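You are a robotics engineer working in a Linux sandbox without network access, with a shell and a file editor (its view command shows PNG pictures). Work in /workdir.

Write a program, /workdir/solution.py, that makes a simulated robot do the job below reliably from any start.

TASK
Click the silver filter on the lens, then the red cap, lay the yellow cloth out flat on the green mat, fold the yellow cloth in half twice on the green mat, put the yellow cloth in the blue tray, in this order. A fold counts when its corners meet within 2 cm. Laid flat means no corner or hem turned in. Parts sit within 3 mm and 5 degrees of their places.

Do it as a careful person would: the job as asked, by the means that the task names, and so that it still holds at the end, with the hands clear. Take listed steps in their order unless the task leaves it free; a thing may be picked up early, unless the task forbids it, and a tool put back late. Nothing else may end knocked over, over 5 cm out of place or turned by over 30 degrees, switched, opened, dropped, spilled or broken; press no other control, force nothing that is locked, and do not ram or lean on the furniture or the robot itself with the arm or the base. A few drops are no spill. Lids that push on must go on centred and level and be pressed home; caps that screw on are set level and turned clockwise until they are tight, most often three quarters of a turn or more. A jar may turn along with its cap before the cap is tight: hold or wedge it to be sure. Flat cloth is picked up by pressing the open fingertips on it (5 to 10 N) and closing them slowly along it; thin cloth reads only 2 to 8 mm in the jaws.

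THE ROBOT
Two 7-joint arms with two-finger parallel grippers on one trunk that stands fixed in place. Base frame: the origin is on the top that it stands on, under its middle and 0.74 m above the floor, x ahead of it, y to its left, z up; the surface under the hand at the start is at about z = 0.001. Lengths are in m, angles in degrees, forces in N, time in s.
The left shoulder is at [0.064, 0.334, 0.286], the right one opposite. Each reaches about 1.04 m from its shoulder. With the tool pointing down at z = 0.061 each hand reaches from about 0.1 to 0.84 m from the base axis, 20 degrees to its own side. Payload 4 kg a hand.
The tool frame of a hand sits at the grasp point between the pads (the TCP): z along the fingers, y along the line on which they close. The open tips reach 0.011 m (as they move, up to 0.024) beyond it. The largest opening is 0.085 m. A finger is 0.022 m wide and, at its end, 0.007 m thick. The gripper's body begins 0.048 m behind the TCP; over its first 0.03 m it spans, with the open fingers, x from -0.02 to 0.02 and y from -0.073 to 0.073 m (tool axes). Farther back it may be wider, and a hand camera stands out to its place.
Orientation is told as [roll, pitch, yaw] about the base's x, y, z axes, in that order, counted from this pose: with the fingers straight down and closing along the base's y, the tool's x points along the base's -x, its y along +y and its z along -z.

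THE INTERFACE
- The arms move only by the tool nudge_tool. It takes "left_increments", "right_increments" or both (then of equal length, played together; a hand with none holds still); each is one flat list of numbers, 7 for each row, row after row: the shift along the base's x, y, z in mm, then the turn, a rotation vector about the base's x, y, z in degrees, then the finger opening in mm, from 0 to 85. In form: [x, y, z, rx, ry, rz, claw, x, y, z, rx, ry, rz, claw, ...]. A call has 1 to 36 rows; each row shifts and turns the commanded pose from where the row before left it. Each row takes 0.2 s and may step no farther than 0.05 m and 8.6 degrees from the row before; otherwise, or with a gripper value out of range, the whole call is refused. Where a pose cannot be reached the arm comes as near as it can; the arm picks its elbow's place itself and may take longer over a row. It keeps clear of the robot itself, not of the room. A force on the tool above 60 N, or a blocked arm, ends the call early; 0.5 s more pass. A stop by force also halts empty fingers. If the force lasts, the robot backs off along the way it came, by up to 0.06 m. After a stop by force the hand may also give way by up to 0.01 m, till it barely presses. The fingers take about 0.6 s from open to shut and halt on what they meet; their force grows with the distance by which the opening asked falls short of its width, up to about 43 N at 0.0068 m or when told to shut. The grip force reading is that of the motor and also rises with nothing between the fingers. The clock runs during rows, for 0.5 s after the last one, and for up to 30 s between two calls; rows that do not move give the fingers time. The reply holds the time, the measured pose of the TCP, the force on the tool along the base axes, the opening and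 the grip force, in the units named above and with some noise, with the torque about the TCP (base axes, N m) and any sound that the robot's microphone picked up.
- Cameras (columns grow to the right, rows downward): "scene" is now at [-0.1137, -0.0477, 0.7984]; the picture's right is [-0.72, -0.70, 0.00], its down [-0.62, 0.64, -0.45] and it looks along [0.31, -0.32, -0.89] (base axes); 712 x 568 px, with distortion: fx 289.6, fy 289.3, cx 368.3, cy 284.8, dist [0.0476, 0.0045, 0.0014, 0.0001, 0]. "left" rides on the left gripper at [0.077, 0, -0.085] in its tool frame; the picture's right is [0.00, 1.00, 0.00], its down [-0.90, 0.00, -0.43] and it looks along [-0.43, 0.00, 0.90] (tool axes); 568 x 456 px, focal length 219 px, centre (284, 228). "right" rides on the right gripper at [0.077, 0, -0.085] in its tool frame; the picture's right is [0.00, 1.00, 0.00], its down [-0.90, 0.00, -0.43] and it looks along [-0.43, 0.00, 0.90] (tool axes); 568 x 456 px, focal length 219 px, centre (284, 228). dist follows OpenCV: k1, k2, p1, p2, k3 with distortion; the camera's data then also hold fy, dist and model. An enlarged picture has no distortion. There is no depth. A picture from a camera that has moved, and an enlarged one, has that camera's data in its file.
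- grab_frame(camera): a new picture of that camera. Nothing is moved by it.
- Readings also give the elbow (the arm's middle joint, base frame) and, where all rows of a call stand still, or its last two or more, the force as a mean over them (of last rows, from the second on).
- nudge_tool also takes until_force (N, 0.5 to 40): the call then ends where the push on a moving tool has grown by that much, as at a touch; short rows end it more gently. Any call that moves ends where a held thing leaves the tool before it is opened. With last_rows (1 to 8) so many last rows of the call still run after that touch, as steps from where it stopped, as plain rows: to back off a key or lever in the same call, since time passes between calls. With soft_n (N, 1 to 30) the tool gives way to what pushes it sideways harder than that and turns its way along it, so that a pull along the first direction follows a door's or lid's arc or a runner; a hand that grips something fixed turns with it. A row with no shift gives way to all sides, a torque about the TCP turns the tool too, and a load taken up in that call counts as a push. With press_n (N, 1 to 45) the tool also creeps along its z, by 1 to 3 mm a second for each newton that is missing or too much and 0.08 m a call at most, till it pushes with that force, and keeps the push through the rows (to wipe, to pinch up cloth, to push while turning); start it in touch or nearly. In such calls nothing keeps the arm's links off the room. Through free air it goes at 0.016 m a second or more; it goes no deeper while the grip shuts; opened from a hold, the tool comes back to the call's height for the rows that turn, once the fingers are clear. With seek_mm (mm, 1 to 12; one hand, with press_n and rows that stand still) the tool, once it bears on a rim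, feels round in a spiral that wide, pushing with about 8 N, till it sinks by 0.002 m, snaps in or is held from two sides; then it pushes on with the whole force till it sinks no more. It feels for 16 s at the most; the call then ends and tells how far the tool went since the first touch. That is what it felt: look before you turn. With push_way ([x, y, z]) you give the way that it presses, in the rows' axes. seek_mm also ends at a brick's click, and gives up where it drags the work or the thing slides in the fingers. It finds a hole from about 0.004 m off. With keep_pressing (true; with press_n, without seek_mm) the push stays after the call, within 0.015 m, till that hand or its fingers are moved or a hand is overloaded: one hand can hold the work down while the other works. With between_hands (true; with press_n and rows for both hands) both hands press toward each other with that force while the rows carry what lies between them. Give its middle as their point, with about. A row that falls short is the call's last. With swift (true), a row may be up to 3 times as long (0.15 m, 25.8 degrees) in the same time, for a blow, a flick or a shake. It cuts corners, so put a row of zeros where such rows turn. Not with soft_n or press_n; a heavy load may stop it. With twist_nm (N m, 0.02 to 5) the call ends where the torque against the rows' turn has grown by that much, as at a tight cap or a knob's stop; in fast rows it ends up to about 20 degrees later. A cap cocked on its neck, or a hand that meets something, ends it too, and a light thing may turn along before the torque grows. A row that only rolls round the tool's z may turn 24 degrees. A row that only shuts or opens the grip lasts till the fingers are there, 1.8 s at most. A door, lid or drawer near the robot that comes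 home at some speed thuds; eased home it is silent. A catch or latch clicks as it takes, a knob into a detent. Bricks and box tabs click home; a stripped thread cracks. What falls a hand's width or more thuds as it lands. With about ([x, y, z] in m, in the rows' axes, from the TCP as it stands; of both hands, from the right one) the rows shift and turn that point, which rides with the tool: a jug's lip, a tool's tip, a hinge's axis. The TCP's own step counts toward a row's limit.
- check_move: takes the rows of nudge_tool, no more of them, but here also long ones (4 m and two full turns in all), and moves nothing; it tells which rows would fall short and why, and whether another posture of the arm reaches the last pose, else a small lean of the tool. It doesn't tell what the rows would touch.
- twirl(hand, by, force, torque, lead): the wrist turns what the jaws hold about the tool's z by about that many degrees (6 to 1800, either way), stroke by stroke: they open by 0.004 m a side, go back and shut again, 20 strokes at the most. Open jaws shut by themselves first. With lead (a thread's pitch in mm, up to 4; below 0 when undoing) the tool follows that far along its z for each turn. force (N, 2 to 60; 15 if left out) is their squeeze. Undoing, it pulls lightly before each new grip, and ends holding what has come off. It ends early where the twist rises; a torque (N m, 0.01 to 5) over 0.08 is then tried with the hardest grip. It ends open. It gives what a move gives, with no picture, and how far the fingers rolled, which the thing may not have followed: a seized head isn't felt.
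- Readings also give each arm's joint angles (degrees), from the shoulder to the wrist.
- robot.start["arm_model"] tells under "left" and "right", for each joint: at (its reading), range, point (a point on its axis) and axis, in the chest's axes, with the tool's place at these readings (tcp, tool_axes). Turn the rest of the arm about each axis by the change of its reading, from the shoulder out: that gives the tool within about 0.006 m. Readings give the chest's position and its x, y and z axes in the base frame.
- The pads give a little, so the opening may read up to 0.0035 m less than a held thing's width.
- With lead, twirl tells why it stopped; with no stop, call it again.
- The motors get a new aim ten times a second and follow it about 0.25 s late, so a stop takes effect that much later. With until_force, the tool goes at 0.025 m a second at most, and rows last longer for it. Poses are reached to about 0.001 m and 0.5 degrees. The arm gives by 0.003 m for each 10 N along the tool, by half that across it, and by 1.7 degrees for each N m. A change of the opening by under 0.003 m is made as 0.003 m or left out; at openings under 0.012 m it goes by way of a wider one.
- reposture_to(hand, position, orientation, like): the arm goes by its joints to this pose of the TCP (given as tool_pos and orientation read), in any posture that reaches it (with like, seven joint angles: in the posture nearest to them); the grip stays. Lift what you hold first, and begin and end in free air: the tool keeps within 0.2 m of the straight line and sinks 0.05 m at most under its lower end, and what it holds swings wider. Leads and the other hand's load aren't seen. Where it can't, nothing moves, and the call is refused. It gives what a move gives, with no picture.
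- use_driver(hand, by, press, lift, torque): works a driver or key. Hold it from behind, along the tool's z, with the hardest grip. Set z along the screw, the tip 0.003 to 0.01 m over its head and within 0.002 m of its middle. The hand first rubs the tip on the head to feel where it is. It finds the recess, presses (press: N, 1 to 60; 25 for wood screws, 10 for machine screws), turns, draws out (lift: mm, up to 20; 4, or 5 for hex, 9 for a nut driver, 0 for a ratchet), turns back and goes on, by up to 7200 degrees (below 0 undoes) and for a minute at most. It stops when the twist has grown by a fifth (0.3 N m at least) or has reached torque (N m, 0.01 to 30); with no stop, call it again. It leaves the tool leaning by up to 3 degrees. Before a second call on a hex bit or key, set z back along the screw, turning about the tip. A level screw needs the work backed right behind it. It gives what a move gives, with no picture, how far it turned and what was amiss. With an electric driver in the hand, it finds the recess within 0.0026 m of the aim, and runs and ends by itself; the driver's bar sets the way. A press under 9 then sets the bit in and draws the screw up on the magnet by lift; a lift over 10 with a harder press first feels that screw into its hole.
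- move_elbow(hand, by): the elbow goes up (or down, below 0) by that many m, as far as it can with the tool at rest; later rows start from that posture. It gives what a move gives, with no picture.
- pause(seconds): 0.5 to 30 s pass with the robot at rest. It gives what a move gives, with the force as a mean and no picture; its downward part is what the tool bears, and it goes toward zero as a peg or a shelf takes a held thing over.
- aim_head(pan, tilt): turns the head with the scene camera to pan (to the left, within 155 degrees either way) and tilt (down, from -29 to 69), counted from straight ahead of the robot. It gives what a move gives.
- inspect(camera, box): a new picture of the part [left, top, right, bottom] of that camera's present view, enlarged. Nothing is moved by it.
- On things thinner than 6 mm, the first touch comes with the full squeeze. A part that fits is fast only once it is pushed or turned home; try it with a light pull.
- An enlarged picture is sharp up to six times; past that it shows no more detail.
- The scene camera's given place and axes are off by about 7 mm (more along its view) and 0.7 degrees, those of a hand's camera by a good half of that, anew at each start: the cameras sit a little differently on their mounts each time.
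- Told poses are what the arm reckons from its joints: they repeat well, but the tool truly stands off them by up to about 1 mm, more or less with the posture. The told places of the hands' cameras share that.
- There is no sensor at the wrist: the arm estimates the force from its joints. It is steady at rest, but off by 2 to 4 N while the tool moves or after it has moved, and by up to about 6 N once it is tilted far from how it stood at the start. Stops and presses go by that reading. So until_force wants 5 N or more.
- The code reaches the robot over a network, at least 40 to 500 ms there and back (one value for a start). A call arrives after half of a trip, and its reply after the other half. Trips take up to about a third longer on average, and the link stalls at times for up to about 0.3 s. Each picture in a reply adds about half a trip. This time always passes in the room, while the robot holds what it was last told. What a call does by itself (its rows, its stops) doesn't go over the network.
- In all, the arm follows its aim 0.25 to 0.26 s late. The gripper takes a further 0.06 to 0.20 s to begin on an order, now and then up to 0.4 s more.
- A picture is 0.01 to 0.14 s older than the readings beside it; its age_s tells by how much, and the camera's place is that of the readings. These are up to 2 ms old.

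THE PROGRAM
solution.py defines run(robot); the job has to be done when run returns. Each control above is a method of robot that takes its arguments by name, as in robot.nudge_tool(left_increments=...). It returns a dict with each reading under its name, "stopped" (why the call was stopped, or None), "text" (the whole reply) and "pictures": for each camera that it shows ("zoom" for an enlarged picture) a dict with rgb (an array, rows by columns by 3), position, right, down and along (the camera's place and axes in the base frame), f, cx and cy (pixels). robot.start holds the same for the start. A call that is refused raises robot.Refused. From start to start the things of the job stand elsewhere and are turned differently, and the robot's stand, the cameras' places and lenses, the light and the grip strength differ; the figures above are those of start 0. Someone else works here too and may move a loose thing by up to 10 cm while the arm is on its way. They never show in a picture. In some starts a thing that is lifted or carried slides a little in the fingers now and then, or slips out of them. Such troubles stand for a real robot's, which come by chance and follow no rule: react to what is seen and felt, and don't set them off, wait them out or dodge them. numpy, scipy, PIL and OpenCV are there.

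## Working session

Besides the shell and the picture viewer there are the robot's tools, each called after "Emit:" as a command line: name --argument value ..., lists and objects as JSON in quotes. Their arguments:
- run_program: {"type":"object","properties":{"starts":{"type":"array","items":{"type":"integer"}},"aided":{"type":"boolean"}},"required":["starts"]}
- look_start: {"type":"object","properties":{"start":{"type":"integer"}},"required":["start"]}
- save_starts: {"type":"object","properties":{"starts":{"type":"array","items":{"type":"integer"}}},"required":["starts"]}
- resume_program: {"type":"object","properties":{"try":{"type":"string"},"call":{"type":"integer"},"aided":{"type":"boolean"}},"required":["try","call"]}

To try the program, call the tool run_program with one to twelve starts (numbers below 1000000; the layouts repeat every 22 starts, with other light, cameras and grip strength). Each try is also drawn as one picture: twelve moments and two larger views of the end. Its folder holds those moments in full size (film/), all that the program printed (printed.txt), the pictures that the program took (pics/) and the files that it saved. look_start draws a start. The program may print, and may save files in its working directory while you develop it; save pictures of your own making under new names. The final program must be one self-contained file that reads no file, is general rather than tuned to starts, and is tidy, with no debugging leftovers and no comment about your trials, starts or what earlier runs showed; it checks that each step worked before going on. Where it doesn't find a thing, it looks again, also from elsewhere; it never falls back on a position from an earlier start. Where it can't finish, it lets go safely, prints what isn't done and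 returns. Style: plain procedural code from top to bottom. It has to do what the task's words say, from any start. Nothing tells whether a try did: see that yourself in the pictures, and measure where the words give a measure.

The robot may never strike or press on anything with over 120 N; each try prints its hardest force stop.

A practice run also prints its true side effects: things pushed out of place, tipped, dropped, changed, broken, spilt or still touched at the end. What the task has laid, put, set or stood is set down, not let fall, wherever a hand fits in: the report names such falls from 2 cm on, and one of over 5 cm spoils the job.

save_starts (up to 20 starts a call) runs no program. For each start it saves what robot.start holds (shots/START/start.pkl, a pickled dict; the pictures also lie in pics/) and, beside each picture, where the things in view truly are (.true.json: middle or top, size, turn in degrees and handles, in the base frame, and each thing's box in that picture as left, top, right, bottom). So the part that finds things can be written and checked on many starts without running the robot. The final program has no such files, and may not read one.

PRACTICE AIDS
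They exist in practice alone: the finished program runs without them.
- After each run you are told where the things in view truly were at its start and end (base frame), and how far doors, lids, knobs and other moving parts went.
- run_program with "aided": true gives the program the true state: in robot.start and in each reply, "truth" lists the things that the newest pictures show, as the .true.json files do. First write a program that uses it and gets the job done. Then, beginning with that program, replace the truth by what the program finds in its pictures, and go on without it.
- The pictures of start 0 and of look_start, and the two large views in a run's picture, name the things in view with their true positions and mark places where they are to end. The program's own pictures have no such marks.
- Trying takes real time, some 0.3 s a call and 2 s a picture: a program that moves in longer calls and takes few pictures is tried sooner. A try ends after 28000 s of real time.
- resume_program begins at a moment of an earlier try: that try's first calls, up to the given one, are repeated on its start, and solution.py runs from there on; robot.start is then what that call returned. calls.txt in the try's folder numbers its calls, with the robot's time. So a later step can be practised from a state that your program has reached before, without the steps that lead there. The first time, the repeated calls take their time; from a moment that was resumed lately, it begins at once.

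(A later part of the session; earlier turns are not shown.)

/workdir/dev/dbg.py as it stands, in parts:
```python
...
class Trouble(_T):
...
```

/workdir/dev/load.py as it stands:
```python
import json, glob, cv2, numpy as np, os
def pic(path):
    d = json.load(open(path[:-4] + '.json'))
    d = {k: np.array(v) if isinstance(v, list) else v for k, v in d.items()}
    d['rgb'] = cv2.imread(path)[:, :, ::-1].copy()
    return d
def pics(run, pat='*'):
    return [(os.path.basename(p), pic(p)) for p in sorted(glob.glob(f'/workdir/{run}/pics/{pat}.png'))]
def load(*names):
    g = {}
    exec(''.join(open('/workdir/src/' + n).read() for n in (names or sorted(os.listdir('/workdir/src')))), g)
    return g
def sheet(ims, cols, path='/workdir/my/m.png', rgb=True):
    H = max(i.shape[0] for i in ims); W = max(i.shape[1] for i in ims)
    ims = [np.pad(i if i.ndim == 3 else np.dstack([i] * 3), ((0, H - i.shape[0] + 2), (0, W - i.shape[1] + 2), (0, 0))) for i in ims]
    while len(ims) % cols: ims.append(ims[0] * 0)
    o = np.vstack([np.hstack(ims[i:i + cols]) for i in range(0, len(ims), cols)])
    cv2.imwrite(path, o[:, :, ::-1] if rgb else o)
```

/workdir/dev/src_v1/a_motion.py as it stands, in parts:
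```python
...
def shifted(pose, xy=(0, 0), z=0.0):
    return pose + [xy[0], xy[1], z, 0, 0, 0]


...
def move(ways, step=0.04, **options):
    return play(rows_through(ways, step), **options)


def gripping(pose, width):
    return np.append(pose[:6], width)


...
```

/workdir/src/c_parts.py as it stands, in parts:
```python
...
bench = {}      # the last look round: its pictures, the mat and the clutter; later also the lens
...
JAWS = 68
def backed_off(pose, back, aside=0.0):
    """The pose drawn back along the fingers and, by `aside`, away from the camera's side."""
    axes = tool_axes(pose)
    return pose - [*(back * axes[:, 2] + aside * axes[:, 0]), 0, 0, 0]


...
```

```bash
cd /workdir && cat src/c_parts.py
```

```text
# ---------------------------------------------------------------- finding the lens, the filter and the cap

SIZE = {'lens': (0.023, 0.066), 'filter': (0.025, 0.022), 'cap': (0.025, 0.014)}      # radius, height
RIMS = {      # radius, depth under the top, and the arc that shows well, counted from the side away from the camera
    'lens': [(0.0212, 0, -90, 90)],
    'filter': [(0.0185, 0, -180, 180), (0.0213, 0, -70, 70)],
    'cap': [(0.025, 0, -104, 104), (0.025, 0.014, 112, 248)]}


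def likeness(name, pic, places, top):
    """From 0 to 1: how well this picture shows the part at each of the places, with its top at this height."""
    radius, height = SIZE[name]
    around = np.array([unit(angle) for angle in range(0, 360, 30)])
    far = (places - pic['position'][:2]) @ around.T > 0

    def ring(size, z):
        points = np.dstack([places[:, None] + size * around, np.broadcast_to(z, far.shape)])
        return sample(pic, points)
    outline = np.where(far, top, 0.0)
    outer, inner = ring(radius + 0.009, outline), ring(radius - 0.008, np.where(far, top, top - height))
    light = np.median(outer.sum(axis=2), axis=1)[:, None]
    if name == 'cap':
        score = is_red(inner).mean(axis=1) * (1 - is_red(outer).mean(axis=1))
    elif name == 'lens':
        glass = ring(0.011, top).astype(float)
        tint = np.minimum(0.5 + (glass[..., 2] > 1.1 * glass[..., 0]).mean(axis=1), 1)
        score = (inner.sum(axis=2) < 0.5 * light).mean(axis=1) * tint * is_bare(outer).mean(axis=1)
    else:
        glass, rim = ring(0.011, top).astype(float), ring(radius - 0.003, top).astype(float)
        silver = (rim[..., 2] > 0.62 * rim[..., 0]) & (rim.sum(axis=2) > 0.85 * light) & ~is_green(rim)
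        score = (glass.sum(axis=2) < 0.7 * light).mean(axis=1) * silver.mean(axis=1) * is_bare(outer).mean(axis=1)
    return score * in_view(pic, np.column_stack([places, np.full(len(places), top)]))


def find_part(name, pics, near=(0.2, -0.1), within=0.6, top=None):
    """The place where the pictures show the part, or None."""
    top = SIZE[name][1] if top is None else top
    points = grid(near, within, 0.0025, top)
    blobs = 0
    for pic in pics:
        view = sample(pic, points)
        odd = np.float32(is_red(view) if name == 'cap' else ~is_bare(view) | (view.sum(axis=2) < 260))
        blobs += (cv2.blur(odd, (11, 11)) > 0.6) & (cv2.blur(odd, (41, 41)) < 0.65) & in_view(pic, points)
    places = points[blobs >= min(2, len(pics))][:32000, :2]
    if len(places) == 0:
        return None
    score = np.sort([likeness(name, pic, places, top) for pic in pics], axis=0)[-3:].mean(axis=0)
    best = (score > 0.9 * score.max()) & (np.linalg.norm(places - places[np.argmax(score)], axis=1) < 0.015)
    return places[best].mean(axis=0) if score.max() > 0.55 else None


def rim_centre(name, pic, near):
    """The exact middle of a part's top, near this point, or None; the rim's size tells how far away it is."""
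    cell, half = 0.00025, 0.04
    view = cv2.GaussianBlur(np.sqrt(sample(pic, grid(near, half, cell, near[2])).astype(np.float32)), (0, 0), 1.6)
    slopes = np.gradient(view, axis=(1, 0))
    camera = camera_pose(pic)[0]
    away = near - camera
    rim = np.array([[*unit(heading(away) + angle), radius, depth]
                    for radius, depth, first, last in RIMS[name] for angle in np.arange(first + 2, last, 4)])
    outward = rim[:, :2]
    marks = (away[:2] + rim[:, 2:3] * outward) * away[2] / (away[2] - rim[:, 3:]) - away[:2]

    best = np.array([0.0, 0.0, 1.0])      # shift along x and y, and scale
    for steps, step in (((16, 16, 4), (6e-4, 6e-4, 0.02)), ((4, 4, 5), (2e-4, 2e-4, 0.005)), ((3, 3, 4), (6e-5, 6e-5, 0.0012))):
        tries = best + np.mgrid[[slice(-n, n + 1) for n in steps]].reshape(3, -1).T * step
        cells = np.float32((tries[:, None, :2] + tries[:, None, 2:] * marks + half) / cell)
        across = sum(cv2.remap(slope, cells, None, cv2.INTER_CUBIC) * part[:, None] for slope, part in zip(slopes, outward.T))
        edges = np.linalg.norm(across, axis=2)
        pick = np.argmax(np.sqrt(edges).mean(axis=1))
        best = tries[pick]
    if np.mean(edges[pick] > 0.15) < 0.75:
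        return None
    return camera + (near + [best[0], best[1], 0] - camera) / best[2]


# ---------------------------------------------------------------- keeping clear

HAND_BALLS = np.array([      # x, y, z from the fingertips in the tool's axes, and radius
    [0, 0.04, -0.018, 0.012], [0, -0.04, -0.018, 0.012], [0, 0.046, -0.048, 0.014], [0, -0.046, -0.048, 0.014],
    [0, 0.052, -0.09, 0.02], [0, -0.052, -0.09, 0.02], [0, 0, -0.105, 0.036], [0, 0, -0.15, 0.042],
    [0, 0, -0.2, 0.046], [0, 0, -0.26, 0.046], [0, 0, -0.33, 0.048],
    [0.078, 0, -0.125, 0.028], [0.045, 0, -0.2, 0.045], [-0.034, 0, -0.128, 0.028]])


def column(bottom, top, radius):
    around = radius * np.array([[*unit(angle), 0] for angle in range(0, 360, 15)])
    return np.vstack([middle + around for middle in np.linspace(bottom, top, int(length(np.subtract(top, bottom)) / 0.01) + 1)])


def robot_surfaces():
    """Points on the camera mast and on the arms' feet."""
    plate = np.mgrid[-0.11:0.075:20j, -0.026:0.026:6j, 0.087:0.107:3j].reshape(3, -1).T
    feet = [column([*foot, 0], [*foot, 0.33], 0.048) for foot in FOOT.values()]
    return np.vstack([column([0, 0, 0], [0, 0, 0.045], 0.052), column([0, 0, 0.05], [0, 0, 0.08], 0.04), plate,
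                      column([0, 0, 0.11], [-0.1, 0, 0.75], 0.022), *feet])


def clutter(pics):
    """Points that may be filled by things on the bench: no picture sees the bare bench through them."""
    ground = grid((0.25, 0), 1.0, 0.01, 0)
    filled, found = ground[..., 0] > 0.02, []
    for z in np.arange(0.015, 0.14, 0.02):
        points = ground + z * UP
        filled &= ~np.any([is_bare(sample(pic, points)) & in_view(pic, points) for pic in pics], axis=0)
        found.append(points[filled])
    return np.vstack(found)


def strains(poses, obstacles):
    """For the hands' poses: numbers that grow as joints near their limits, and arms near obstacles or each other."""
    balls, found = [], []
    for hand, pose in poses.items():
        shoulder, elbow, wrist, excess = arm_points(hand, pose)
        outer = np.vstack([np.column_stack([pose[:3] + HAND_BALLS[:, :3] @ tool_axes(pose).T, HAND_BALLS[:, 3]]),
                           np.linspace([*wrist, 0.046], [*elbow, 0.05], 6)])
        gaps = obstacles.query(outer[:, :3], distance_upper_bound=0.1)[0] - outer[:, 3]
        found += [excess, np.maximum(1 - gaps / 0.03, 0) ** 1.5]
        balls.append(np.vstack([outer, np.linspace([*elbow, 0.05], [*shoulder, 0.05], 7)[1:]]))
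    if len(balls) == 2:
        a, b = balls
        gaps = np.linalg.norm(a[:, None, :3] - b[:, :3], axis=2) - a[:, 3:] - b[:, 3]
        found.append(np.maximum(1 - gaps.min(axis=1) / 0.045, 0) ** 1.5)
    return np.concatenate(found)


def crowding(hand, poses, obstacles):
    return sum(np.sum(strains({hand: pose}, obstacles) ** 2) for pose in poses)


def eased(wanted, before, obstacles):
    """The wanted poses, leant and turned no more than the joints and the room ask, and close to the poses before."""
    def with_change(change):
        return {hand: wanted[hand] + [0, 0, 0, *part] for hand, part in zip(wanted, change.reshape(-1, 3))}

    start = np.concatenate([[0, *(before[hand] - wanted[hand])[4:]] for hand in wanted])

    def errors(step):
        return np.concatenate([(start + step) / 25, step / 40, strains(with_change(start + step), obstacles)])
    return with_change(start + least_squares(errors, 0 * start, x_scale=10, xtol=1e-3, ftol=1e-3, max_nfev=30).x)


# ---------------------------------------------------------------- looking round

bench = {}      # the last look round: its pictures, the mat and the clutter; later also the lens
PARKED = {'right': np.array([0.36, -0.45, 0.3, 180, 0, 0]), 'left': np.array([0.33, 0.28, 0.33, 90, 0, 0])}


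def set_opening(hand, width):
    move({hand: [gripping(where(hand), width)]})


def rise(hand, z=0.18):
    """Straight up, if the hand is lower than z."""
    pose = where(hand)
    if pose[2] < z - 0.005:
        move({hand: [at_height(pose, z)]})


def park(hand):
    rise(hand)
    if length(where(hand)[:3] - PARKED[hand][:3]) > 0.02:
        swing(hand, PARKED[hand])


def overhead(hand, place, yaw, z=0.3):
    """A picture of the open hand's camera, looking almost straight down on this place."""
    rise(hand)
    if opening[hand] < 85:
        set_opening(hand, 85)
    swing(hand, wound(hand, [*place, z, yaw, *(-20 * unit(yaw))]))
    return picture(hand)


def survey():
    """Looks over the whole bench with all three cameras."""
    park('left')
    pics = [overhead('right', (0.3, y), yaw) for y, yaw in ((-0.1, 90), (-0.42, 90), (-0.42, 270), (-0.12, 270))]
    park('right')
    pics.append(picture('scene'))
    pics += [overhead('left', (0.3, y), yaw, 0.27) for y, yaw in ((-0.18, 90), (-0.18, 180), (-0.03, 250))]
    park('left')
    mat = rough_mat(pics)
    if mat is None:
        raise Trouble('the green mat is not in view')
    bench.update(mat=calibrate(pics, mat), clutter=clutter(pics), pics=pics)


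# ---------------------------------------------------------------- clicking the parts on

STACK_TOP = {'lens': 0.066, 'filter': 0.078, 'cap': 0.082}      # height of the lens with the parts on it
BELOW = {'filter': 'lens', 'cap': 'filter'}
JAWS = 68


def backed_off(pose, back, aside=0.0):
    """The pose drawn back along the fingers and, by `aside`, away from the camera's side."""
    axes = tool_axes(pose)
    return pose - [*(back * axes[:, 2] + aside * axes[:, 0]), 0, 0, 0]


def placed(pose, place):
    return np.array([*place[:2], *pose[2:]])


def plan_carry(part, lens):
    """The hand, and its poses at the part and on the lens, that keep best clear; both lean alike, so the part stays level.

    `part` and `lens` are the fingertips' places."""
    def obstacles(place):
        points = bench['clutter']
        return cKDTree(np.vstack([robot_surfaces(), points[np.linalg.norm(points[:, :2] - place[:2], axis=1) > 0.04]]))

    def options(hand, place, lean, aside, tree):
        tip = place + 0.011 * abs(np.sin(np.radians(lean))) * UP
        poses = [wound(hand, [*tip, yaw, *(lean * unit(yaw))]) for yaw in range(0, 360, 15)]
        costs = [crowding(hand, [pose, backed_off(pose, 0.08, aside), at_height(pose, 0.18)], tree) for pose in poses]
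        return [(cost, pose) for cost, pose in zip(costs, poses) if cost < 4]

    at_part, at_lens = obstacles(part), obstacles(lens)
    plans = []
    for hand in HANDS:
        for lean in range(-20, 21, 4):
            puts = options(hand, lens, lean, 0.03, at_lens)
            for pick_cost, pick in options(hand, part, lean, 0.0, at_part):
                for put_cost, put in puts:
                    twist = abs(put[3] - azimuth(hand, put) - pick[3] + azimuth(hand, pick))
                    cost = pick_cost + put_cost + (lean / 20) ** 2 + (twist / 150) ** 2 + 0.15 * (hand == 'left')
                    plans.append((cost, hand, pick, put))
    plans = sorted(plans, key=lambda plan: plan[0])[:60]
    on_the_way = [cost + crowding(hand, np.linspace(at_height(pick, 0.14), at_height(put, 0.14), 6)[1:-1], at_lens)
                  for cost, hand, pick, put in plans]
    if min(on_the_way, default=np.inf) > 8:
        raise Trouble('the part is out of reach')
    return plans[np.argmin(on_the_way)][1:]


def press_down(hand, force, rows):
    """Presses straight down for a while; tells whether something snapped in."""
    play({hand: [[0, 0, 0, 0, 0, 0, opening[hand]]] * rows}, press_n=force, push_way=[0, 0, -1])
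    return 'snap' in readings['text']


def look_at(name, hand, near):
    return rim_centre(name, picture(hand, near, 3), np.array(near))


def holds_part(hand):
    return 0.042 < readings[hand + '_gripper_width'] < 0.056


def lower_gently(hand, pose):
    move({hand: [shifted(pose, z=0.03)]})
    move({hand: [pose]}, step=0.005, until_force=10)


def locate_parts(name):
    """The middles of the tops of this part and of the one that it goes on, from the last look round."""
    below, pics = BELOW[name], bench['pics']
    lens = bench['lens'] if 'lens' in bench else find_part(below, pics, top=STACK_TOP[below])
    part = find_part(name, pics)
    if part is not None and lens is not None:
        return np.append(part, SIZE[name][1] + MAT_Z * (outside(bench['mat'], part) < 0)), np.append(lens, STACK_TOP[below])
    part = find_part(name, pics, top=STACK_TOP[name] + 0.003)
    if part is None:
        raise Trouble(f'the {name} or the lens is not in view')
    return np.append(part, STACK_TOP[name] + 0.003), np.append(part, STACK_TOP[below])


def click_on(name):
    height = SIZE[name][1] - 0.001
    part, lens = locate_parts(name)
    bench.pop('lens', None)
    hand, pick, put = plan_carry(part - height * UP, np.append(lens[:2], STACK_TOP[name] - height))
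    park(other(hand))
    rise(hand)
    swing(hand, at_height(pick, 0.18))

    move({hand: [gripping(backed_off(pick, 0.08), JAWS)]})
    part = look_at(name, hand, part)
    if part is None:
        raise Trouble(f'the {name} is no longer where it was')
    pick = placed(pick, part)
    lower_gently(hand, pick)
    set_opening(hand, 0)
    grip_to_top = part[2] - where(hand)[2]
    if not holds_part(hand):
        set_opening(hand, JAWS)
        raise Trouble(f'the fingers missed the {name}')

    over = backed_off(put, 0.08, 0.03)
    move({hand: [at_height(pick, 0.14), at_height(over, 0.14), over]}, step=0.025)
    held = look_at(name, hand, where(hand)[:3] + grip_to_top * UP) if holds_part(hand) else None
    lens = look_at(BELOW[name], hand, lens)
    if held is None or lens is None:
        if holds_part(hand):
            move({hand: [at_height(over, 0.14), at_height(pick, 0.14)]}, step=0.025)
            lower_gently(hand, shifted(pick, z=-0.001))
        set_opening(hand, JAWS)
        raise Trouble(f'the {name} has slipped or the lens has moved')
    put = shifted(where(hand), (lens - held)[:2], lens[2] - held[2] + SIZE[name][1])
    move({hand: [shifted(put, z=0.025), shifted(put, z=0.004)]}, step=0.015)
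    snapped = press_down(hand, 24, 10)
    set_opening(hand, JAWS)

    put = placed(at_height(put, STACK_TOP[name]), lens)
    for _ in range(2):
        move({hand: [backed_off(put, 0.07)]})
        top = look_at(name, hand, put[:3])
        if top is None or length((top - lens)[:2]) > 0.0035:
            raise Trouble(f'the {name} is not centred on the lens')
        if snapped:
            bench['lens'] = top[:2]
            return
        low_corner = 0.008 * np.clip(put[4:] @ unit(put[3]) / 3, -1, 1) * unit(put[3])
        move({hand: [gripping(shifted(placed(put, top), low_corner, z), 36) for z in (0.04, 0.012)]})
        snapped = press_down(hand, 32, 12) or abs(where(hand)[2] - STACK_TOP[name]) < 0.003
        move({hand: [gripping(shifted(put, z=0.02), 36), gripping(shifted(put, z=0.03), JAWS)]})
    raise Trouble(f'the {name} has not clicked home')
```

```bash
cd /workdir && python3 dev/lg.py 083; cat dev/q28.py; echo ------; cat dev/q29.py; echo -----; cat dev/lowv.py; echo ----; cat dev/q21.py; ls runs | tail -30
```

```text
0| f#32 c#53 #62:0.44 D #84:0.85 L #105:1.01 F swept<6/12> #130:0.54<8/12> F swept<219/220> #155:0.28<215/215> D #177:0.38 D!562.3["righthandoutofreach,approachedasfarasthearmcan:row2(row2:thearmwouldmeettherobot's {miss ['right']    ! 576.0 ["right hand out of reach, approached as far as the arm can: row 1 (row 1:} !{right  out of reach, approached as far as arm can: row 1 (row 1: arm would meet robot's} !{right  out of reach, approached as far as arm can: row 2 (row 2: arm would meet robot's} {miss ['right']    ! 579.6 ["right hand out of reach, approached as far as the arm can: row 1 (row 1:} !{right  out of reach, approached as far as arm can: row 1 (row 1: arm would meet robot's} !{right  out of reach, approached as far as arm can: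 row 2 (row 2: arm would meet robot's} {miss ['right']    ! 585.0 ["right hand out of reach, approached as far as the arm can: row 1 (row 1:} !{right  out of reach, approached as far as arm can: row 1 (row 1: arm would meet robot's} {TROUBLE 586 the fingers did not catch the cloth } !{right  out of reach, approached as far as arm can: row 1 (row 1: arm can't take that pos} #204:0.38 D!624.0["righthandoutofreach,approachedasfarasthearmcan:row2(row2:thearmwouldmeettherobot's {[31, 37]} #226:0.46 D !{9 (left ): force on tool changed by as much as was asked} #248:0.64 Dmrmr !{5 (right ): held thing left tool} {TROUBLE 827 the cloth has slipped from the fingers } #275:0.63 D !{5 (right ): force on tool changed by as much as was asked} :0.57<218/219> {LIMIT} end<218/219>
1| f#37 c#53 #61:0.43 D #83:0.82 L #105:1.01 F swept<7/15> #130:0.53<8/12> F swept<10/19> #155:0.26<9/19> I {568 lies_in_tray False} #177:0.26<8/16> I {645 lies_in_tray False} #199:0.13<52/60> {TROUBLE 662 the cloth's corners are out of reach } #209:0.14<52/60> {TROUBLE 694 the cloth's corners are out of reach } #219:0.14<52/60> {TROUBLE 726 the cloth's corners are out of reach } #229:0.14<52/60> {TROUBLE 759 the cloth's corners are out of reach } :0.13<52/60> {LIMIT} end<52/60>
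2| f#32 c#47 #55:0.44 D #77:0.81 L #99:1.01 F swept<1/11> #124:0.53<5/10> F swept<32/32> #149:0.26<31/31> I {530 lies_in_tray True} end<22/24>
3| f#32 c#47 #57:0.43 Dmr !{21 (right ): held thing left tool} {TROUBLE 220 the cloth has slipped from the fingers } #86:0.31<289/290> D #109:0.48<320/320> D !{3 (right ): held thing left tool} {TROUBLE 412 the cloth has slipped from the fingers } #135:0.31<350/351> D #159:0.56<264/266> Dmlml #189:0.66 D #215:0.85 L #237:0.97 Dmlml #267:0.85 L #289:0.97 D !{30 (left ): held thing left tool} {TROUBLE 1052 the cloth has slipped from the fingers } :0.37 {LIMIT} end<>
5| f#32 c#48 #57:0.44 D #83:0.83 L #106:1.02 F swept<5/12> #131:0.54<7/11> F swept<23/23> #156:0.27<23/23> I {529 lies_in_tray True} end<25/32>
7| f#32 c#48 #57:0.44 D #79:0.86 L #100:0.99 F swept<4/12> #125:0.53<3/9> F swept<11/17> #150:0.28<18/24> D #172:0.38 D #194:0.38 D #216:0.48<279/279> D #238:0.74 Dmr !{3 (right ): held thing left tool} {TROUBLE 849 the cloth has slipped from the fingers } #261:0.69 D {TROUBLE 922 the cloth has slipped from the fingers } :0.39 {LIMIT} end<>
11| f#32 {TROUBLE 105 the fingers missed the cap } c#73 #81:0.42 D #103:0.85 L #124:0.98 F swept<5/16> #149:0.51<3/12> F!464.4['righthandoutofreach,approachedasfarasthearmcan:row2(row2:thearmwouldmeettheotherar {[41, 41]} swept<25/31> #174:0.26<24/28> I {564 lies_in_tray True} end<63/63>
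13| {TROUBLE 77 the fingers missed the filter } f#58 c#73 #81:0.43 D #103:0.83 L #124:1.00 F swept<1/10> #149:0.52<4/9> F swept<23/25> #174:0.27<24/26> I {573 lies_in_tray True} end<21/22>
14| !{heard: thud', ' 11 (right ): held thing left tool} {TROUBLE 86 the filter has slipped or the lens has moved } f#60 c#81 #90:0.43 DmrmrmrTROUBLE312thefingersdidnotcatchthecloth[([0.143,-0. #117:0.43 D #139:0.69 D #161:0.72 D #183:0.77 Lmr #210:0.97 Fmbmr swept<14/20> #243:0.53<13/17> F swept<11/11> #268:0.26<10/10> D !{left  out of reach, approached as far as arm can: row 3 (row 3: arm would meet other arm} #290:0.70 Dmr #317:0.57 D :0.61 {LIMIT} end<>
16| f#32 c#48 #59:0.43 D #81:0.83 L #102:1.02 F swept<6/13> #127:0.53<6/11> F!414.1['righthandoutofreach,approachedasfarasthearmcan:row2(row2:thearmwouldmeettheotherar {[27, 43]} swept<195/196> #152:0.27<194/194> I {516 lies_in_tray True} end<200/200>
19| f#32 {TROUBLE 146 the cap has not clicked home } {TROUBLE 252 the cap has slipped or the lens has moved } {TROUBLE 344 the cap has slipped or the lens has moved } {TROUBLE 436 the cap has slipped or the lens has moved } !{6 (right ): held thing left tool} {TROUBLE 524 the cap has slipped or the lens has moved } {Stopped, as the cap has slipped or the lens has moved. Not done: click the cap on; lay the cloth fla} end<>
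21| f#32 c#47 #57:0.45 Dmlml #89:0.81 D #113:0.91 L #137:1.00 F swept<13/19> #164:0.52<14/20> F swept<31/36> #191:0.27<33/37> I!578.3['hardestpressofbase,trunkorarmsofar:57N'] !{hardest press of base, trunk or arm so far: 57 N']} !{hardest press of base, trunk or arm so far: 57 N']} {[47]} !{left upper arm leant on something, up to 50 N', 'hardest press of base, trunk or arm so} {TROUBLE 594 the cloth has slipped from the fingers } !{left upper arm leant on something, up to 42 N', 'hardest press of base, trunk or arm so} !{hardest press of base, trunk or arm so far: 57 N']} !{left upper arm leant on something, up to 27 N', 'hardest press of base, trunk or arm so} !{left upper arm leant on something, up to 46 N', 'hardest press of base, trunk or arm so} !{hardest press of base, trunk or arm so far: 57 N']} #215:0.19<36/37> DREFUSEDitfoundnowaythere;nothingmoved['put_cloth_away','open_further','draw_open','p','pin !{hardest press of base, trunk or arm so far: 57 N']} !{hardest press of base, trunk or arm so far: 57 N']} #228:0.19<36/37> DREFUSEDitfoundnowaythere;nothingmoved['put_cloth_away','open_further','draw_open','p','pin !{hardest press of base, trunk or arm so far: 58 N']} !{hardest press of base, trunk or arm so far: 58 N']} #241:0.19<36/37> DREFUSEDitfoundnowaythere;nothingmoved['put_cloth_away','open_further','draw_open','p','pin !{hardest press of base, trunk or arm so far: 81 N']} !{hardest press of base, trunk or arm so far: 81 N']} #254:0.19<36/37> DREFUSEDitfoundnowaythere;nothingmoved['put_cloth_away','open_further','draw_open','p','pin !{hardest press of base, trunk or arm so far: 81 N']} !{hardest press of base, trunk or arm so far: 81 N']} :0.19<36/37> {LIMIT} end<36/37>
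_iron = iron
def iron(*a):
    tcs('before'); _iron(*a); tcs('ironed')
    h = min(HANDS, key=lambda h: where(h)[2]); picture(h, where(h)[:3] - [0, 0, 0.03], 2)
def run(r):
    begin(r); restore(); watch_cloth(99)
    for n in FOLDS: fold(see_cloth(), n)
    see_cloth()
------
def side(tag):
    h = 'right'
    back = where(h)
    rise(h, 0.1)
    swing(h, wound(h, [0.27, YY, 0.05, 180, 50, 0])); set_opening(h, 85)
    picture(h, [0.29, YY, 0.01], 1.2); tcs(tag)
    move({h: [at_height(where(h), 0.15)]})
def iron(corner, way, along, layers):
    if along[0] < 0: return
    global YY; YY = corner[1] + 0.07
    hand = 'right'; park('left')
    pose = wound(hand, [*corner, MAT_Z + layers * LAYER / 1000, heading(way) + 90, 0, 0])
    def look(tag):
        rise(hand, 0.1); set_opening(hand, 85); swing(hand, wound(hand, [*(corner + [-0.02, 0.0]), 0.06, 75, *(42 * unit(75))]))
        picture(hand, [*(corner + [0.02, 0.04]), 0.01], 2); tcs(tag); rise(hand, 0.1); swing(hand, backed_off(pose, 0.1))
    print(mm(corner)); look('released')
    P = dict(press_n=7, push_way=[0, 0, -1])
    def down(first): move({hand: [first + [0, 0, z, 0, 0, 0, 0] for z in (0.04, 0.04, 0.04, 0.012, 0.004)]}, 0.03)
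    for inset in (0.042, 0.012):
        stroke = jaw_way(shifted(placed(pose, corner + inset * along - 0.065 * way), z=0.003), -way, 85, -8)[-2::-1]
        down(stroke[0]); move({hand: stroke[:1] * 3 + stroke + stroke[-1:]}, **P); move({hand: [shifted(where(hand), z=0.03)]})
    look('stroked')
    stroke = jaw_way(placed(pose, corner + 0.025 * along + 0.0 * way), way, 85, -2.5)[:5]
    down(stroke[0]); move({hand: stroke[:1] * 3 + stroke + stroke[-1:]}, **P)
    picture(hand, [*corner, 0], 2); tcs('jogging'); print(readings['right_force'], readings['right_moment'])
    move({hand: [shifted(where(hand), z=0.03)]})
    look('jogged')
    pat = placed(pose, corner + 0.012 * along - 0.016 * way)
    move({hand: [gripping(shifted(pat, z=z), 6) for z in (0.035, 0.035, 0.035, 0.012, 0, 0, 0.035)]}, 0.012)
    look('patted')
_guide = guide
def guide(goals, *a, **k):
    import sys
    if sys._getframe(1).f_code.co_name == 'fold': tcs('landed'); print(mm(where('right')[:3]))
    return _guide(goals, *a, **k)
def run(r):
    begin(r); restore(); watch_cloth(99)
    fold(see_cloth(), 2)
-----
import cv2,glob,sys,numpy as np
R=sorted(glob.glob('/workdir/runs/*'))[-1]; n=int(sys.argv[1])
F=sorted(glob.glob(R+'/pics/*zoom.png'))[-n:]
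I=[cv2.resize(cv2.imread(f)[::-1,::-1][110:370],None,fx=.8,fy=.8,interpolation=cv2.INTER_AREA) for f in F]; I+=[I[0]*0]*(-n%3)
cv2.imwrite('/workdir/my/m.png',np.vstack([np.hstack(I[i:i+3]) for i in range(0,n,3)]))
----
def run(r):
    begin(r); restore(); watch_cloth(99)
    O = see_cloth(); into_tray(O); h = 'right'; save_state(); print('CALLS', CALLS, bench['tray'])
    def shot():
        picture(h, where(h)[:3] + [0, 0, 0.008], 3); print(rp(where(h)), end=''); tcs()
    shot()
    end = where(h); out = direction(end[:2] - bench['tray'][:2])
    for steps in STEPS_:
        guide([{h: [*(end[:2] + a / 1000 * out), 0.004 + z / 1000, end[3], w]} for a, z, w in steps], 0.009); shot()
    print(lies_in_tray())
082_start5
082_start7
083_start0
083_start1
083_start11
083_start13
083_start14
083_start16
083_start19
083_start2
083_start21
083_start3
083_start5
083_start7
084_start0
085_start0
086_start2
087_start2
088_start2
089_start2
090_start2
091_start2
092_start2
093_start2
094_start0
095_start0
096_start0
097_start0
098_start0
099_start0
```

```bash
cd /workdir && ls runs/083_start19 runs/083_start19/film; cat runs/083_start19/log.txt | cut -c1-300; sed -n 28,60p runs/083_start19/calls.txt | cut -c1-260; ls runs/083_start19/pics | head -60 | tr '\n' ' '; cat dev/mont.py dev/t7.py dev/zs.sh
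```

```text
runs/083_start19:
calls.txt
film
film.png
log.txt
pics
printed.txt
solution.py

runs/083_start19/film:
00_0s.png
01_36s.png
02_74s.png
03_98s.png
04_125s.png
05_165s.png
06_204s.png
07_262s.png
08_326s.png
09_404s.png
10_470s.png
11_526s.png
   ! 90.9 ['heard: snap']
  95 click_on filter #32
   ! 144.7 ['heard: snap']
  TROUBLE 146 the cap has not clicked home [([0.36,-0.45,0.3,180,0,0],0.068,0.1),([0.256,-0.098,0.095,150,-4,2],0.0684,0.3)]
  TROUBLE 252 the cap has slipped or the lens has moved [([0.257,-0.101,0.073,60,0,0],0.0684,0.0),([0.33,0.28,0.33,90,0,0],0.0851,0.0)]
  TROUBLE 344 the cap has slipped or the lens has moved [([0.258,-0.101,0.072,75,0,0],0.0688,0.1),([0.33,0.28,0.33,90,0,0],0.0851,0.1)]
  TROUBLE 436 the cap has slipped or the lens has moved [([0.26,-0.1,0.071,60,0,0],0.0684,0.0),([0.33,0.28,0.33,90,0,0],0.0851,0.1)]
   ! 522.0 ['stopped in row 6 (right hand): the held thing left the tool; the commanded pose is now the measured one']
  TROUBLE 524 the cap has slipped or the lens has moved [([0.274,-0.075,0.148,60,0,0],0.0684,0.0),([0.33,0.28,0.33,90,0,0],0.0851,0.1)]
Stopped, as the cap has slipped or the lens has moved. Not done: click the cap on; lay the cloth flat; fold the cloth twice; put the cloth in the tray.
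  TRUE end [[103,-492,15],[245,-633,3],[327,-327,3],[316,-224,10]] 0.43
28 88.1 s nudge_tool
29 90.9 s nudge_tool
30 93.3 s nudge_tool
31 94.8 s nudge_tool
32 95.1 s inspect
33 98.3 s nudge_tool
34 103.6 s reposture_to
35 110.3 s reposture_to
36 111.7 s nudge_tool
37 112.0 s inspect
38 113.6 s nudge_tool
39 115.9 s nudge_tool
40 117.8 s nudge_tool
41 121.8 s nudge_tool
42 122.1 s inspect
43 122.8 s inspect
44 125.2 s nudge_tool
45 128.0 s nudge_tool
46 130.2 s nudge_tool
47 131.5 s nudge_tool
48 131.8 s inspect
49 133.3 s nudge_tool
50 136.6 s nudge_tool
51 138.3 s nudge_tool
52 139.5 s nudge_tool
53 139.8 s inspect
54 141.5 s nudge_tool
55 144.7 s nudge_tool
56 146.4 s nudge_tool
57 147.8 s nudge_tool
58 154.3 s reposture_to
59 155.5 s nudge_tool
60 165.2 s reposture_to
000_left.json 000_left.png 000_right.json 000_right.png 000_scene.json 000_scene.png 004_right.json 004_right.png 006_right.json 006_right.png 009_right.json 009_right.png 012_right.json 012_right.png 014_scene.json 014_scene.png 016_left.json 016_left.png 019_left.json 019_left.png 021_left.json 021_left.png 027_zoom.json 027_zoom.png 033_zoom.json 033_zoom.png 035_zoom.json 035_zoom.png 041_zoom.json 041_zoom.png 049_zoom.json 049_zoom.png 055_zoom.json 055_zoom.png 056_zoom.json 056_zoom.png 062_zoom.json 062_zoom.png 069_zoom.json 069_zoom.png 079_right.json 079_right.png 081_right.json 081_right.png 084_right.json 084_right.png 086_right.json 086_right.png 088_scene.json 088_scene.png 091_left.json 091_left.png 094_left.json 094_left.png 096_left.json 096_left.png 102_zoom.json 102_zoom.png 107_zoom.json 107_zoom.png import sys
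from PIL import Image, ImageDraw
import os
def mont(files, out, cols=3, scale=1.0):
    ims=[Image.open(f).convert('RGB') for f in files]
    w=int(max(i.width for i in ims)*scale); h=int(max(i.height for i in ims)*scale)
    rows=(len(ims)+cols-1)//cols
    W=Image.new('RGB',(w*cols,h*rows))
    for k,(i,f) in enumerate(zip(ims,files)):
        i=i.resize((int(i.width*scale),int(i.height*scale)),Image.LANCZOS)
        ImageDraw.Draw(i).text((3,3),'/'.join(f.replace('/pics','').split('/')[-2:]),fill=(255,0,255))
        W.paste(i,((k%cols)*w,(k//cols)*h))
    W.save(out)
if __name__=='__main__':
    mont(sys.argv[4:],sys.argv[1],int(sys.argv[2]),float(sys.argv[3]))
import sys; sys.path.insert(0,'/workdir/dev')
from load import *
import pickle
g=load(); globals().update(g)
ims=[]
for run in sys.argv[3:]:
    st=glob.glob(f'runs/{run}/**/state.pkl',recursive=True)
    b,m=pickle.load(open(st[0],'rb')); mounts.update(m)
    P=[dict(p,name=n[4:-4]) for n,p in pics('runs/'+run) if n[4:-4] in ('right','left') and not n.startswith('000')]
    P=[p for p in P if p['position'][2]>0.3 and abs(p['position'][0]-0.3)<0.02]
    for a,c in zip(P,P[1:]):
        if abs(a['position'][1]-b['lane']-0.125)<0.02 and abs(c['position'][1]-b['lane']+0.095)<0.02:
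            pts,v=top_view([a,c],(0.28,b['lane']),0.26,0.004); v=v.astype(np.uint8).copy()
            O=cloth_outline([a,c],(0.3,b['lane']))
            px=lambda p: tuple(np.int32((np.array(p[:2])-pts[0,0,:2])/CELL+0.5))
            if O is not None:
                for p,d,an,cl in tips_of(O): cv2.line(v,px(p),px(p+0.03*d),(0,0,255) if cl else (255,0,0),1)
            v=cv2.resize(v[::-1,40:-10],None,fx=float(sys.argv[2]),fy=float(sys.argv[2]),interpolation=cv2.INTER_AREA)
            cv2.putText(v,run[:3]+' '+run[9:],(3,14),0,0.45,(255,255,255)); ims.append(v)
sheet(ims,int(sys.argv[1]))
#!/bin/bash
# zs.sh N cols scale : the last N zoom pictures of the newest run, right hand first
cd /workdir; python3 - <<P
import glob,subprocess
R=sorted(glob.glob('runs/*'))[-1]
F=sorted(glob.glob(R+'/pics/*zoom.png'))[-$1:]
subprocess.run(['python3','dev/mont.py','my/m.png','$2','$3']+(F[0::2]+F[1::2] if '$4'=='' else F))
P
```

```bash
cd /workdir && P=runs/083_start19/pics; python3 dev/mont.py my/m.png 4 0.6 $P/035_zoom.png $P/041_zoom.png $P/049_zoom.png $P/055_zoom.png $P/056_zoom.png $P/062_zoom.png $P/069_zoom.png $P/102_zoom.png; cat runs/083_start19/printed.txt | cut -c1-300 | head -20
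```

```text
(no output)
```

View /workdir/my/m.png

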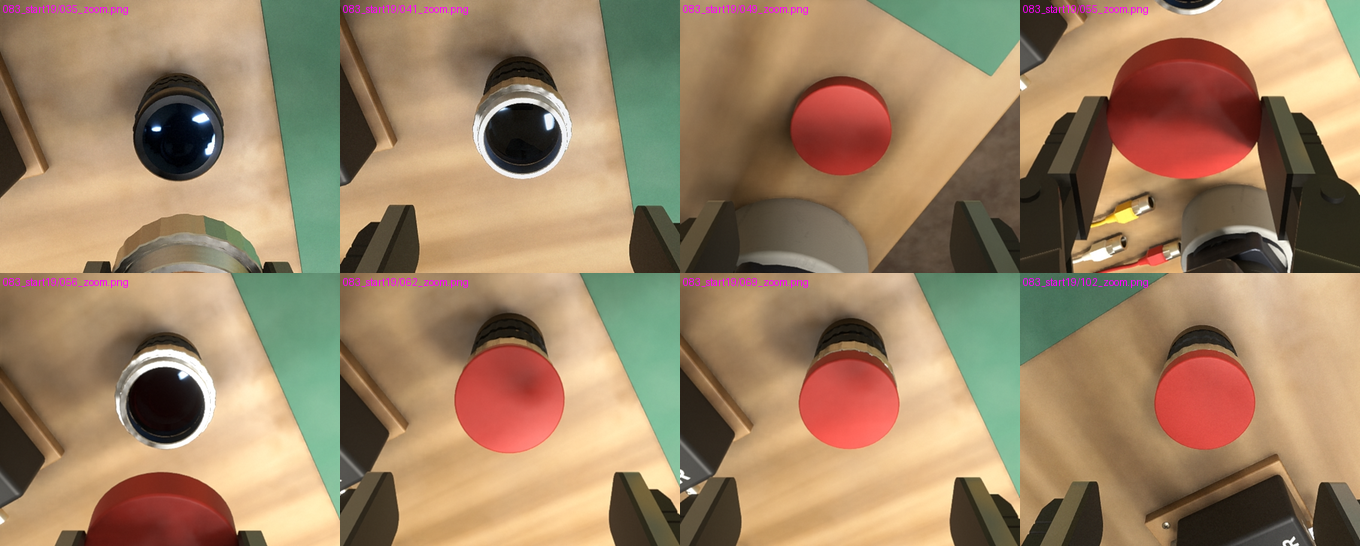

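```bash
cd /workdir && python3 - <<'P'
import re
s=open('src/c_parts.py').read()
s=s.replace("""    for _ in range(2):
        move({hand: [backed_off(put, 0.07)]})""","""    for presses in range(5):
        move({hand: [backed_off(put, 0.07)]})""")
s=s.replace("""            bench['lens'] = top[:2]
            return
        low_corner""","""            bench['lens'] = top[:2]
            return
        if presses == 4:
            raise Trouble(f'the {name} has not clicked home')
        low_corner""")
s=s.replace("""gripping(shifted(put, z=0.03), JAWS)]})
    raise Trouble(f'the {name} has not clicked home')
""","""gripping(shifted(put, z=0.03), JAWS)]})
""")
open('src/c_parts.py','w').write(s)
P
tail -22 src/c_parts.py; cat runs/083_start1/log.txt | cut -c1-250 | sed -n 8,30p; ls runs/083_start1/film; ls runs/083_start1/pics | grep png | tail -50 | tr '\n' ' '
```

```text
        set_opening(hand, JAWS)
        raise Trouble(f'the {name} has slipped or the lens has moved')
    put = shifted(where(hand), (lens - held)[:2], lens[2] - held[2] + SIZE[name][1])
    move({hand: [shifted(put, z=0.025), shifted(put, z=0.004)]}, step=0.015)
    snapped = press_down(hand, 24, 10)
    set_opening(hand, JAWS)

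    put = placed(at_height(put, STACK_TOP[name]), lens)
    for presses in range(5):
        move({hand: [backed_off(put, 0.07)]})
        top = look_at(name, hand, put[:3])
        if top is None or length((top - lens)[:2]) > 0.0035:
            raise Trouble(f'the {name} is not centred on the lens')
        if snapped:
            bench['lens'] = top[:2]
            return
        if presses == 4:
            raise Trouble(f'the {name} has not clicked home')
        low_corner = 0.008 * np.clip(put[4:] @ unit(put[3]) / 3, -1, 1) * unit(put[3])
        move({hand: [gripping(shifted(placed(put, top), low_corner, z), 36) for z in (0.04, 0.012)]})
        snapped = press_down(hand, 32, 12) or abs(where(hand)[2] - STACK_TOP[name]) < 0.003
        move({hand: [gripping(shifted(put, z=0.02), 36), gripping(shifted(put, z=0.03), JAWS)]})
    lay_out [(412,-495,275,0,0),(359,-207,106,0,0)] [24, 24]
  329 see_cloth #105 (a1.014,[343,352,345,352],(0.98,[[118,-570,3],[462,-555,5],[462,-212,5],[115,-217,3]]))
    fold [(435,-510,272,0,0),(432,-258,272,0,-3)] [24, 31]
  TRUE swept [[303,-571,3],[309,-566,16],[296,-222,14],[299,-217,3]] 0.51
  427 see_cloth #130 (a0.531,[172,361,182,351],(0.51,[[303,-571,3],[306,-567,14],[292,-221,11],[299,-217,3]]))
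    fold [(313,-246,361,0,0),(454,-234,1,0,0)] [65, 37]
  TRUE swept [[280,-413,3],[281,-409,7],[275,-414,17],[284,-409,22]] 0.27
  513 see_cloth #155 (a0.266,[180,172,182,166],(0.27,[[280,-413,3],[281,-409,7],[275,-415,17],[284,-411,22]]))
    into_tray [(295,-398,216,-2,-2)] [85]
  568 lies_in_tray False
  585 see_cloth #177 (a0.269,[170,184,193,168],(0.27,[[30,-916,5],[31,-914,7],[29,-922,20],[25,-918,21]]))
    into_tray [(35,-910,231,-6,-7)] [68]
  645 lies_in_tray False
  662 see_cloth #199 (a0.139,[139,79,175,99],(0.14,[[21,-762,32],[21,-790,31],[11,-814,9],[-9,-766,39]]))
  TROUBLE 662 the cloth's corners are out of reach [([0.3,-0.663,0.3,90,0,-20],0.0853,0.1),([0.33,0.28,0.329,90,0,0],0.0051,0.1)]
  694 see_cloth #209 (a0.140,[139,78,175,101],(0.14,[[21,-762,32],[21,-790,31],[11,-814,9],[-9,-766,39]]))
  TROUBLE 694 the cloth's corners are out of reach [([0.299,-0.663,0.3,90,0,-20],0.0853,0.0),([0.33,0.28,0.329,90,0,0],0.0405,0.0)]
  726 see_cloth #219 (a0.140,[135,84,172,102],(0.14,[[21,-762,32],[21,-790,31],[11,-814,9],[-9,-766,39]]))
  TROUBLE 726 the cloth's corners are out of reach [([0.3,-0.663,0.299,90,0,-20],0.0853,0.1),([0.33,0.281,0.33,90,0,0],0.0405,0.1)]
  759 see_cloth #229 (a0.140,[134,83,174,101],(0.14,[[21,-762,32],[21,-790,31],[11,-814,9],[-9,-766,39]]))
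  TROUBLE 759 the cloth's corners are out of reach [([0.3,-0.664,0.3,90,0,-20],0.0853,0.1),([0.33,0.28,0.33,90,0,0],0.0405,0.1)]
  see_cloth (a0.139,[142,78,173,100],(0.14,[[21,-762,32],[21,-790,31],[11,-814,9],[-9,-766,39]]))
LIMIT
00_0s.png
01_65s.png
02_120s.png
03_194s.png
04_269s.png
05_384s.png
06_476s.png
07_556s.png
08_636s.png
09_697s.png
10_761s.png
11_795s.png
157_right.png 159_right.png 160_scene.png 164_scene.png 168_zoom.png 169_zoom.png 171_zoom.png 172_zoom.png 176_scene.png 179_scene.png 183_right.png 186_right.png 187_scene.png 189_right.png 192_scene.png 202_right.png 203_scene.png 205_right.png 207_right.png 209_right.png 210_scene.png 212_right.png 215_scene.png 225_right.png 226_scene.png 228_right.png 230_right.png 232_right.png 233_scene.png 236_scene.png 238_right.png 240_right.png 242_right.png 243_scene.png 246_scene.png 248_right.png 250_right.png 252_right.png 253_scene.png 256_scene.png 258_right.png 260_right.png 262_right.png 263_scene.png 266_scene.png 268_right.png 270_right.png 272_right.png 273_scene.png 274_scene.png 
```

View /workdir/runs/083_start1/film.png

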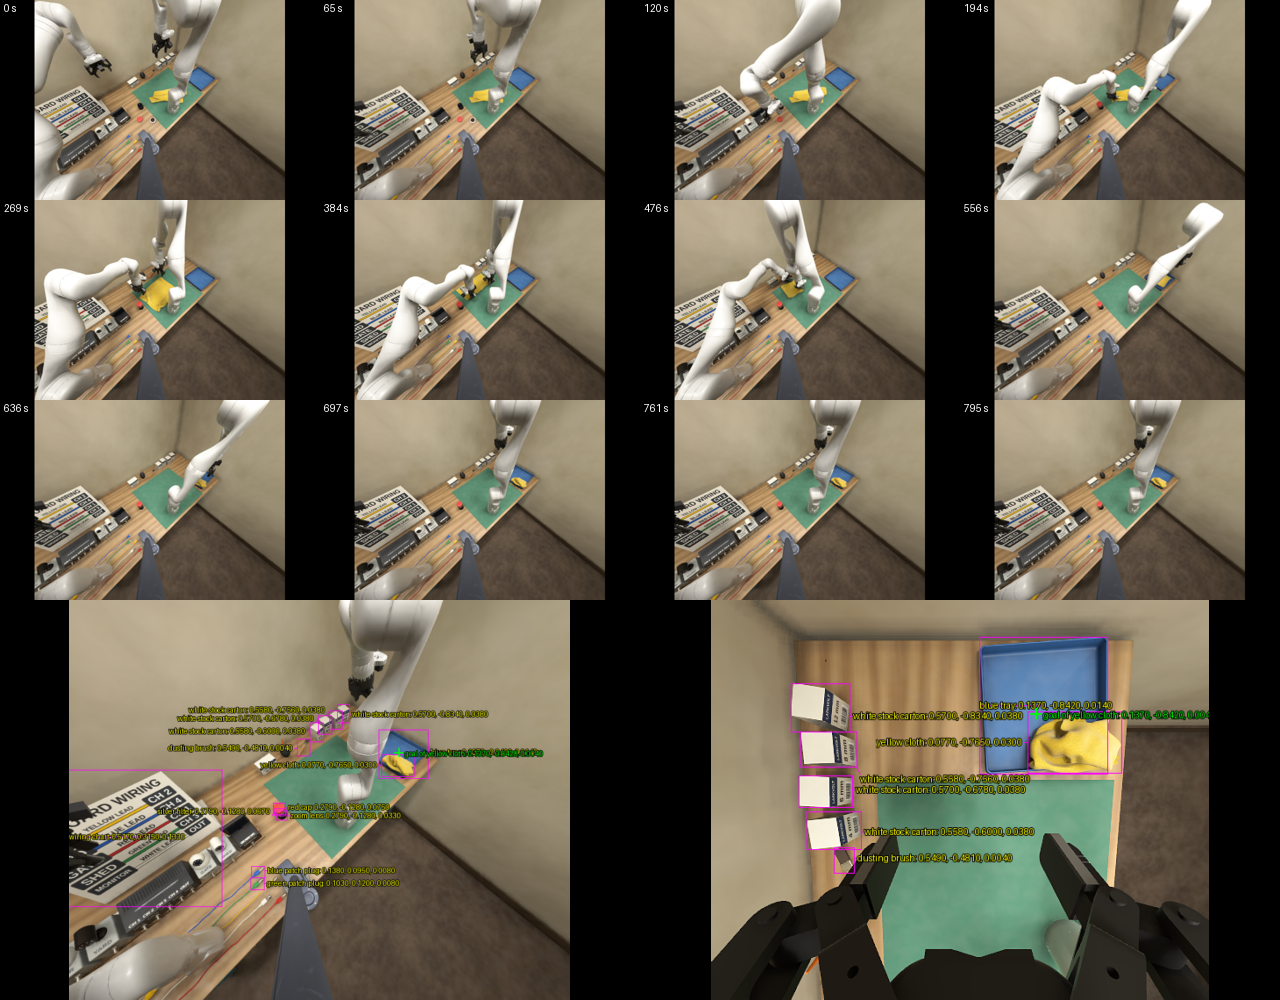

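```bash
cd /workdir && for s in 1 2 5 11 13 16; do ls runs/083_start$s/pics/*right.png | awk -v s=$s 'BEGIN{ORS=" "}{a[NR]=$0}END{print a[NR]}'; done; echo; python3 dev/mont.py my/m.png 3 0.8 runs/083_start1/pics/189_right.png runs/083_start1/pics/202_right.png $(for s in 2 5 11 13; do ls runs/083_start$s/pics/*right.png | tail -1; done)
```

```text
runs/083_start1/pics/272_right.png runs/083_start2/pics/194_right.png runs/083_start5/pics/202_right.png runs/083_start11/pics/216_right.png runs/083_start13/pics/215_right.png runs/083_start16/pics/196_right.png 
```

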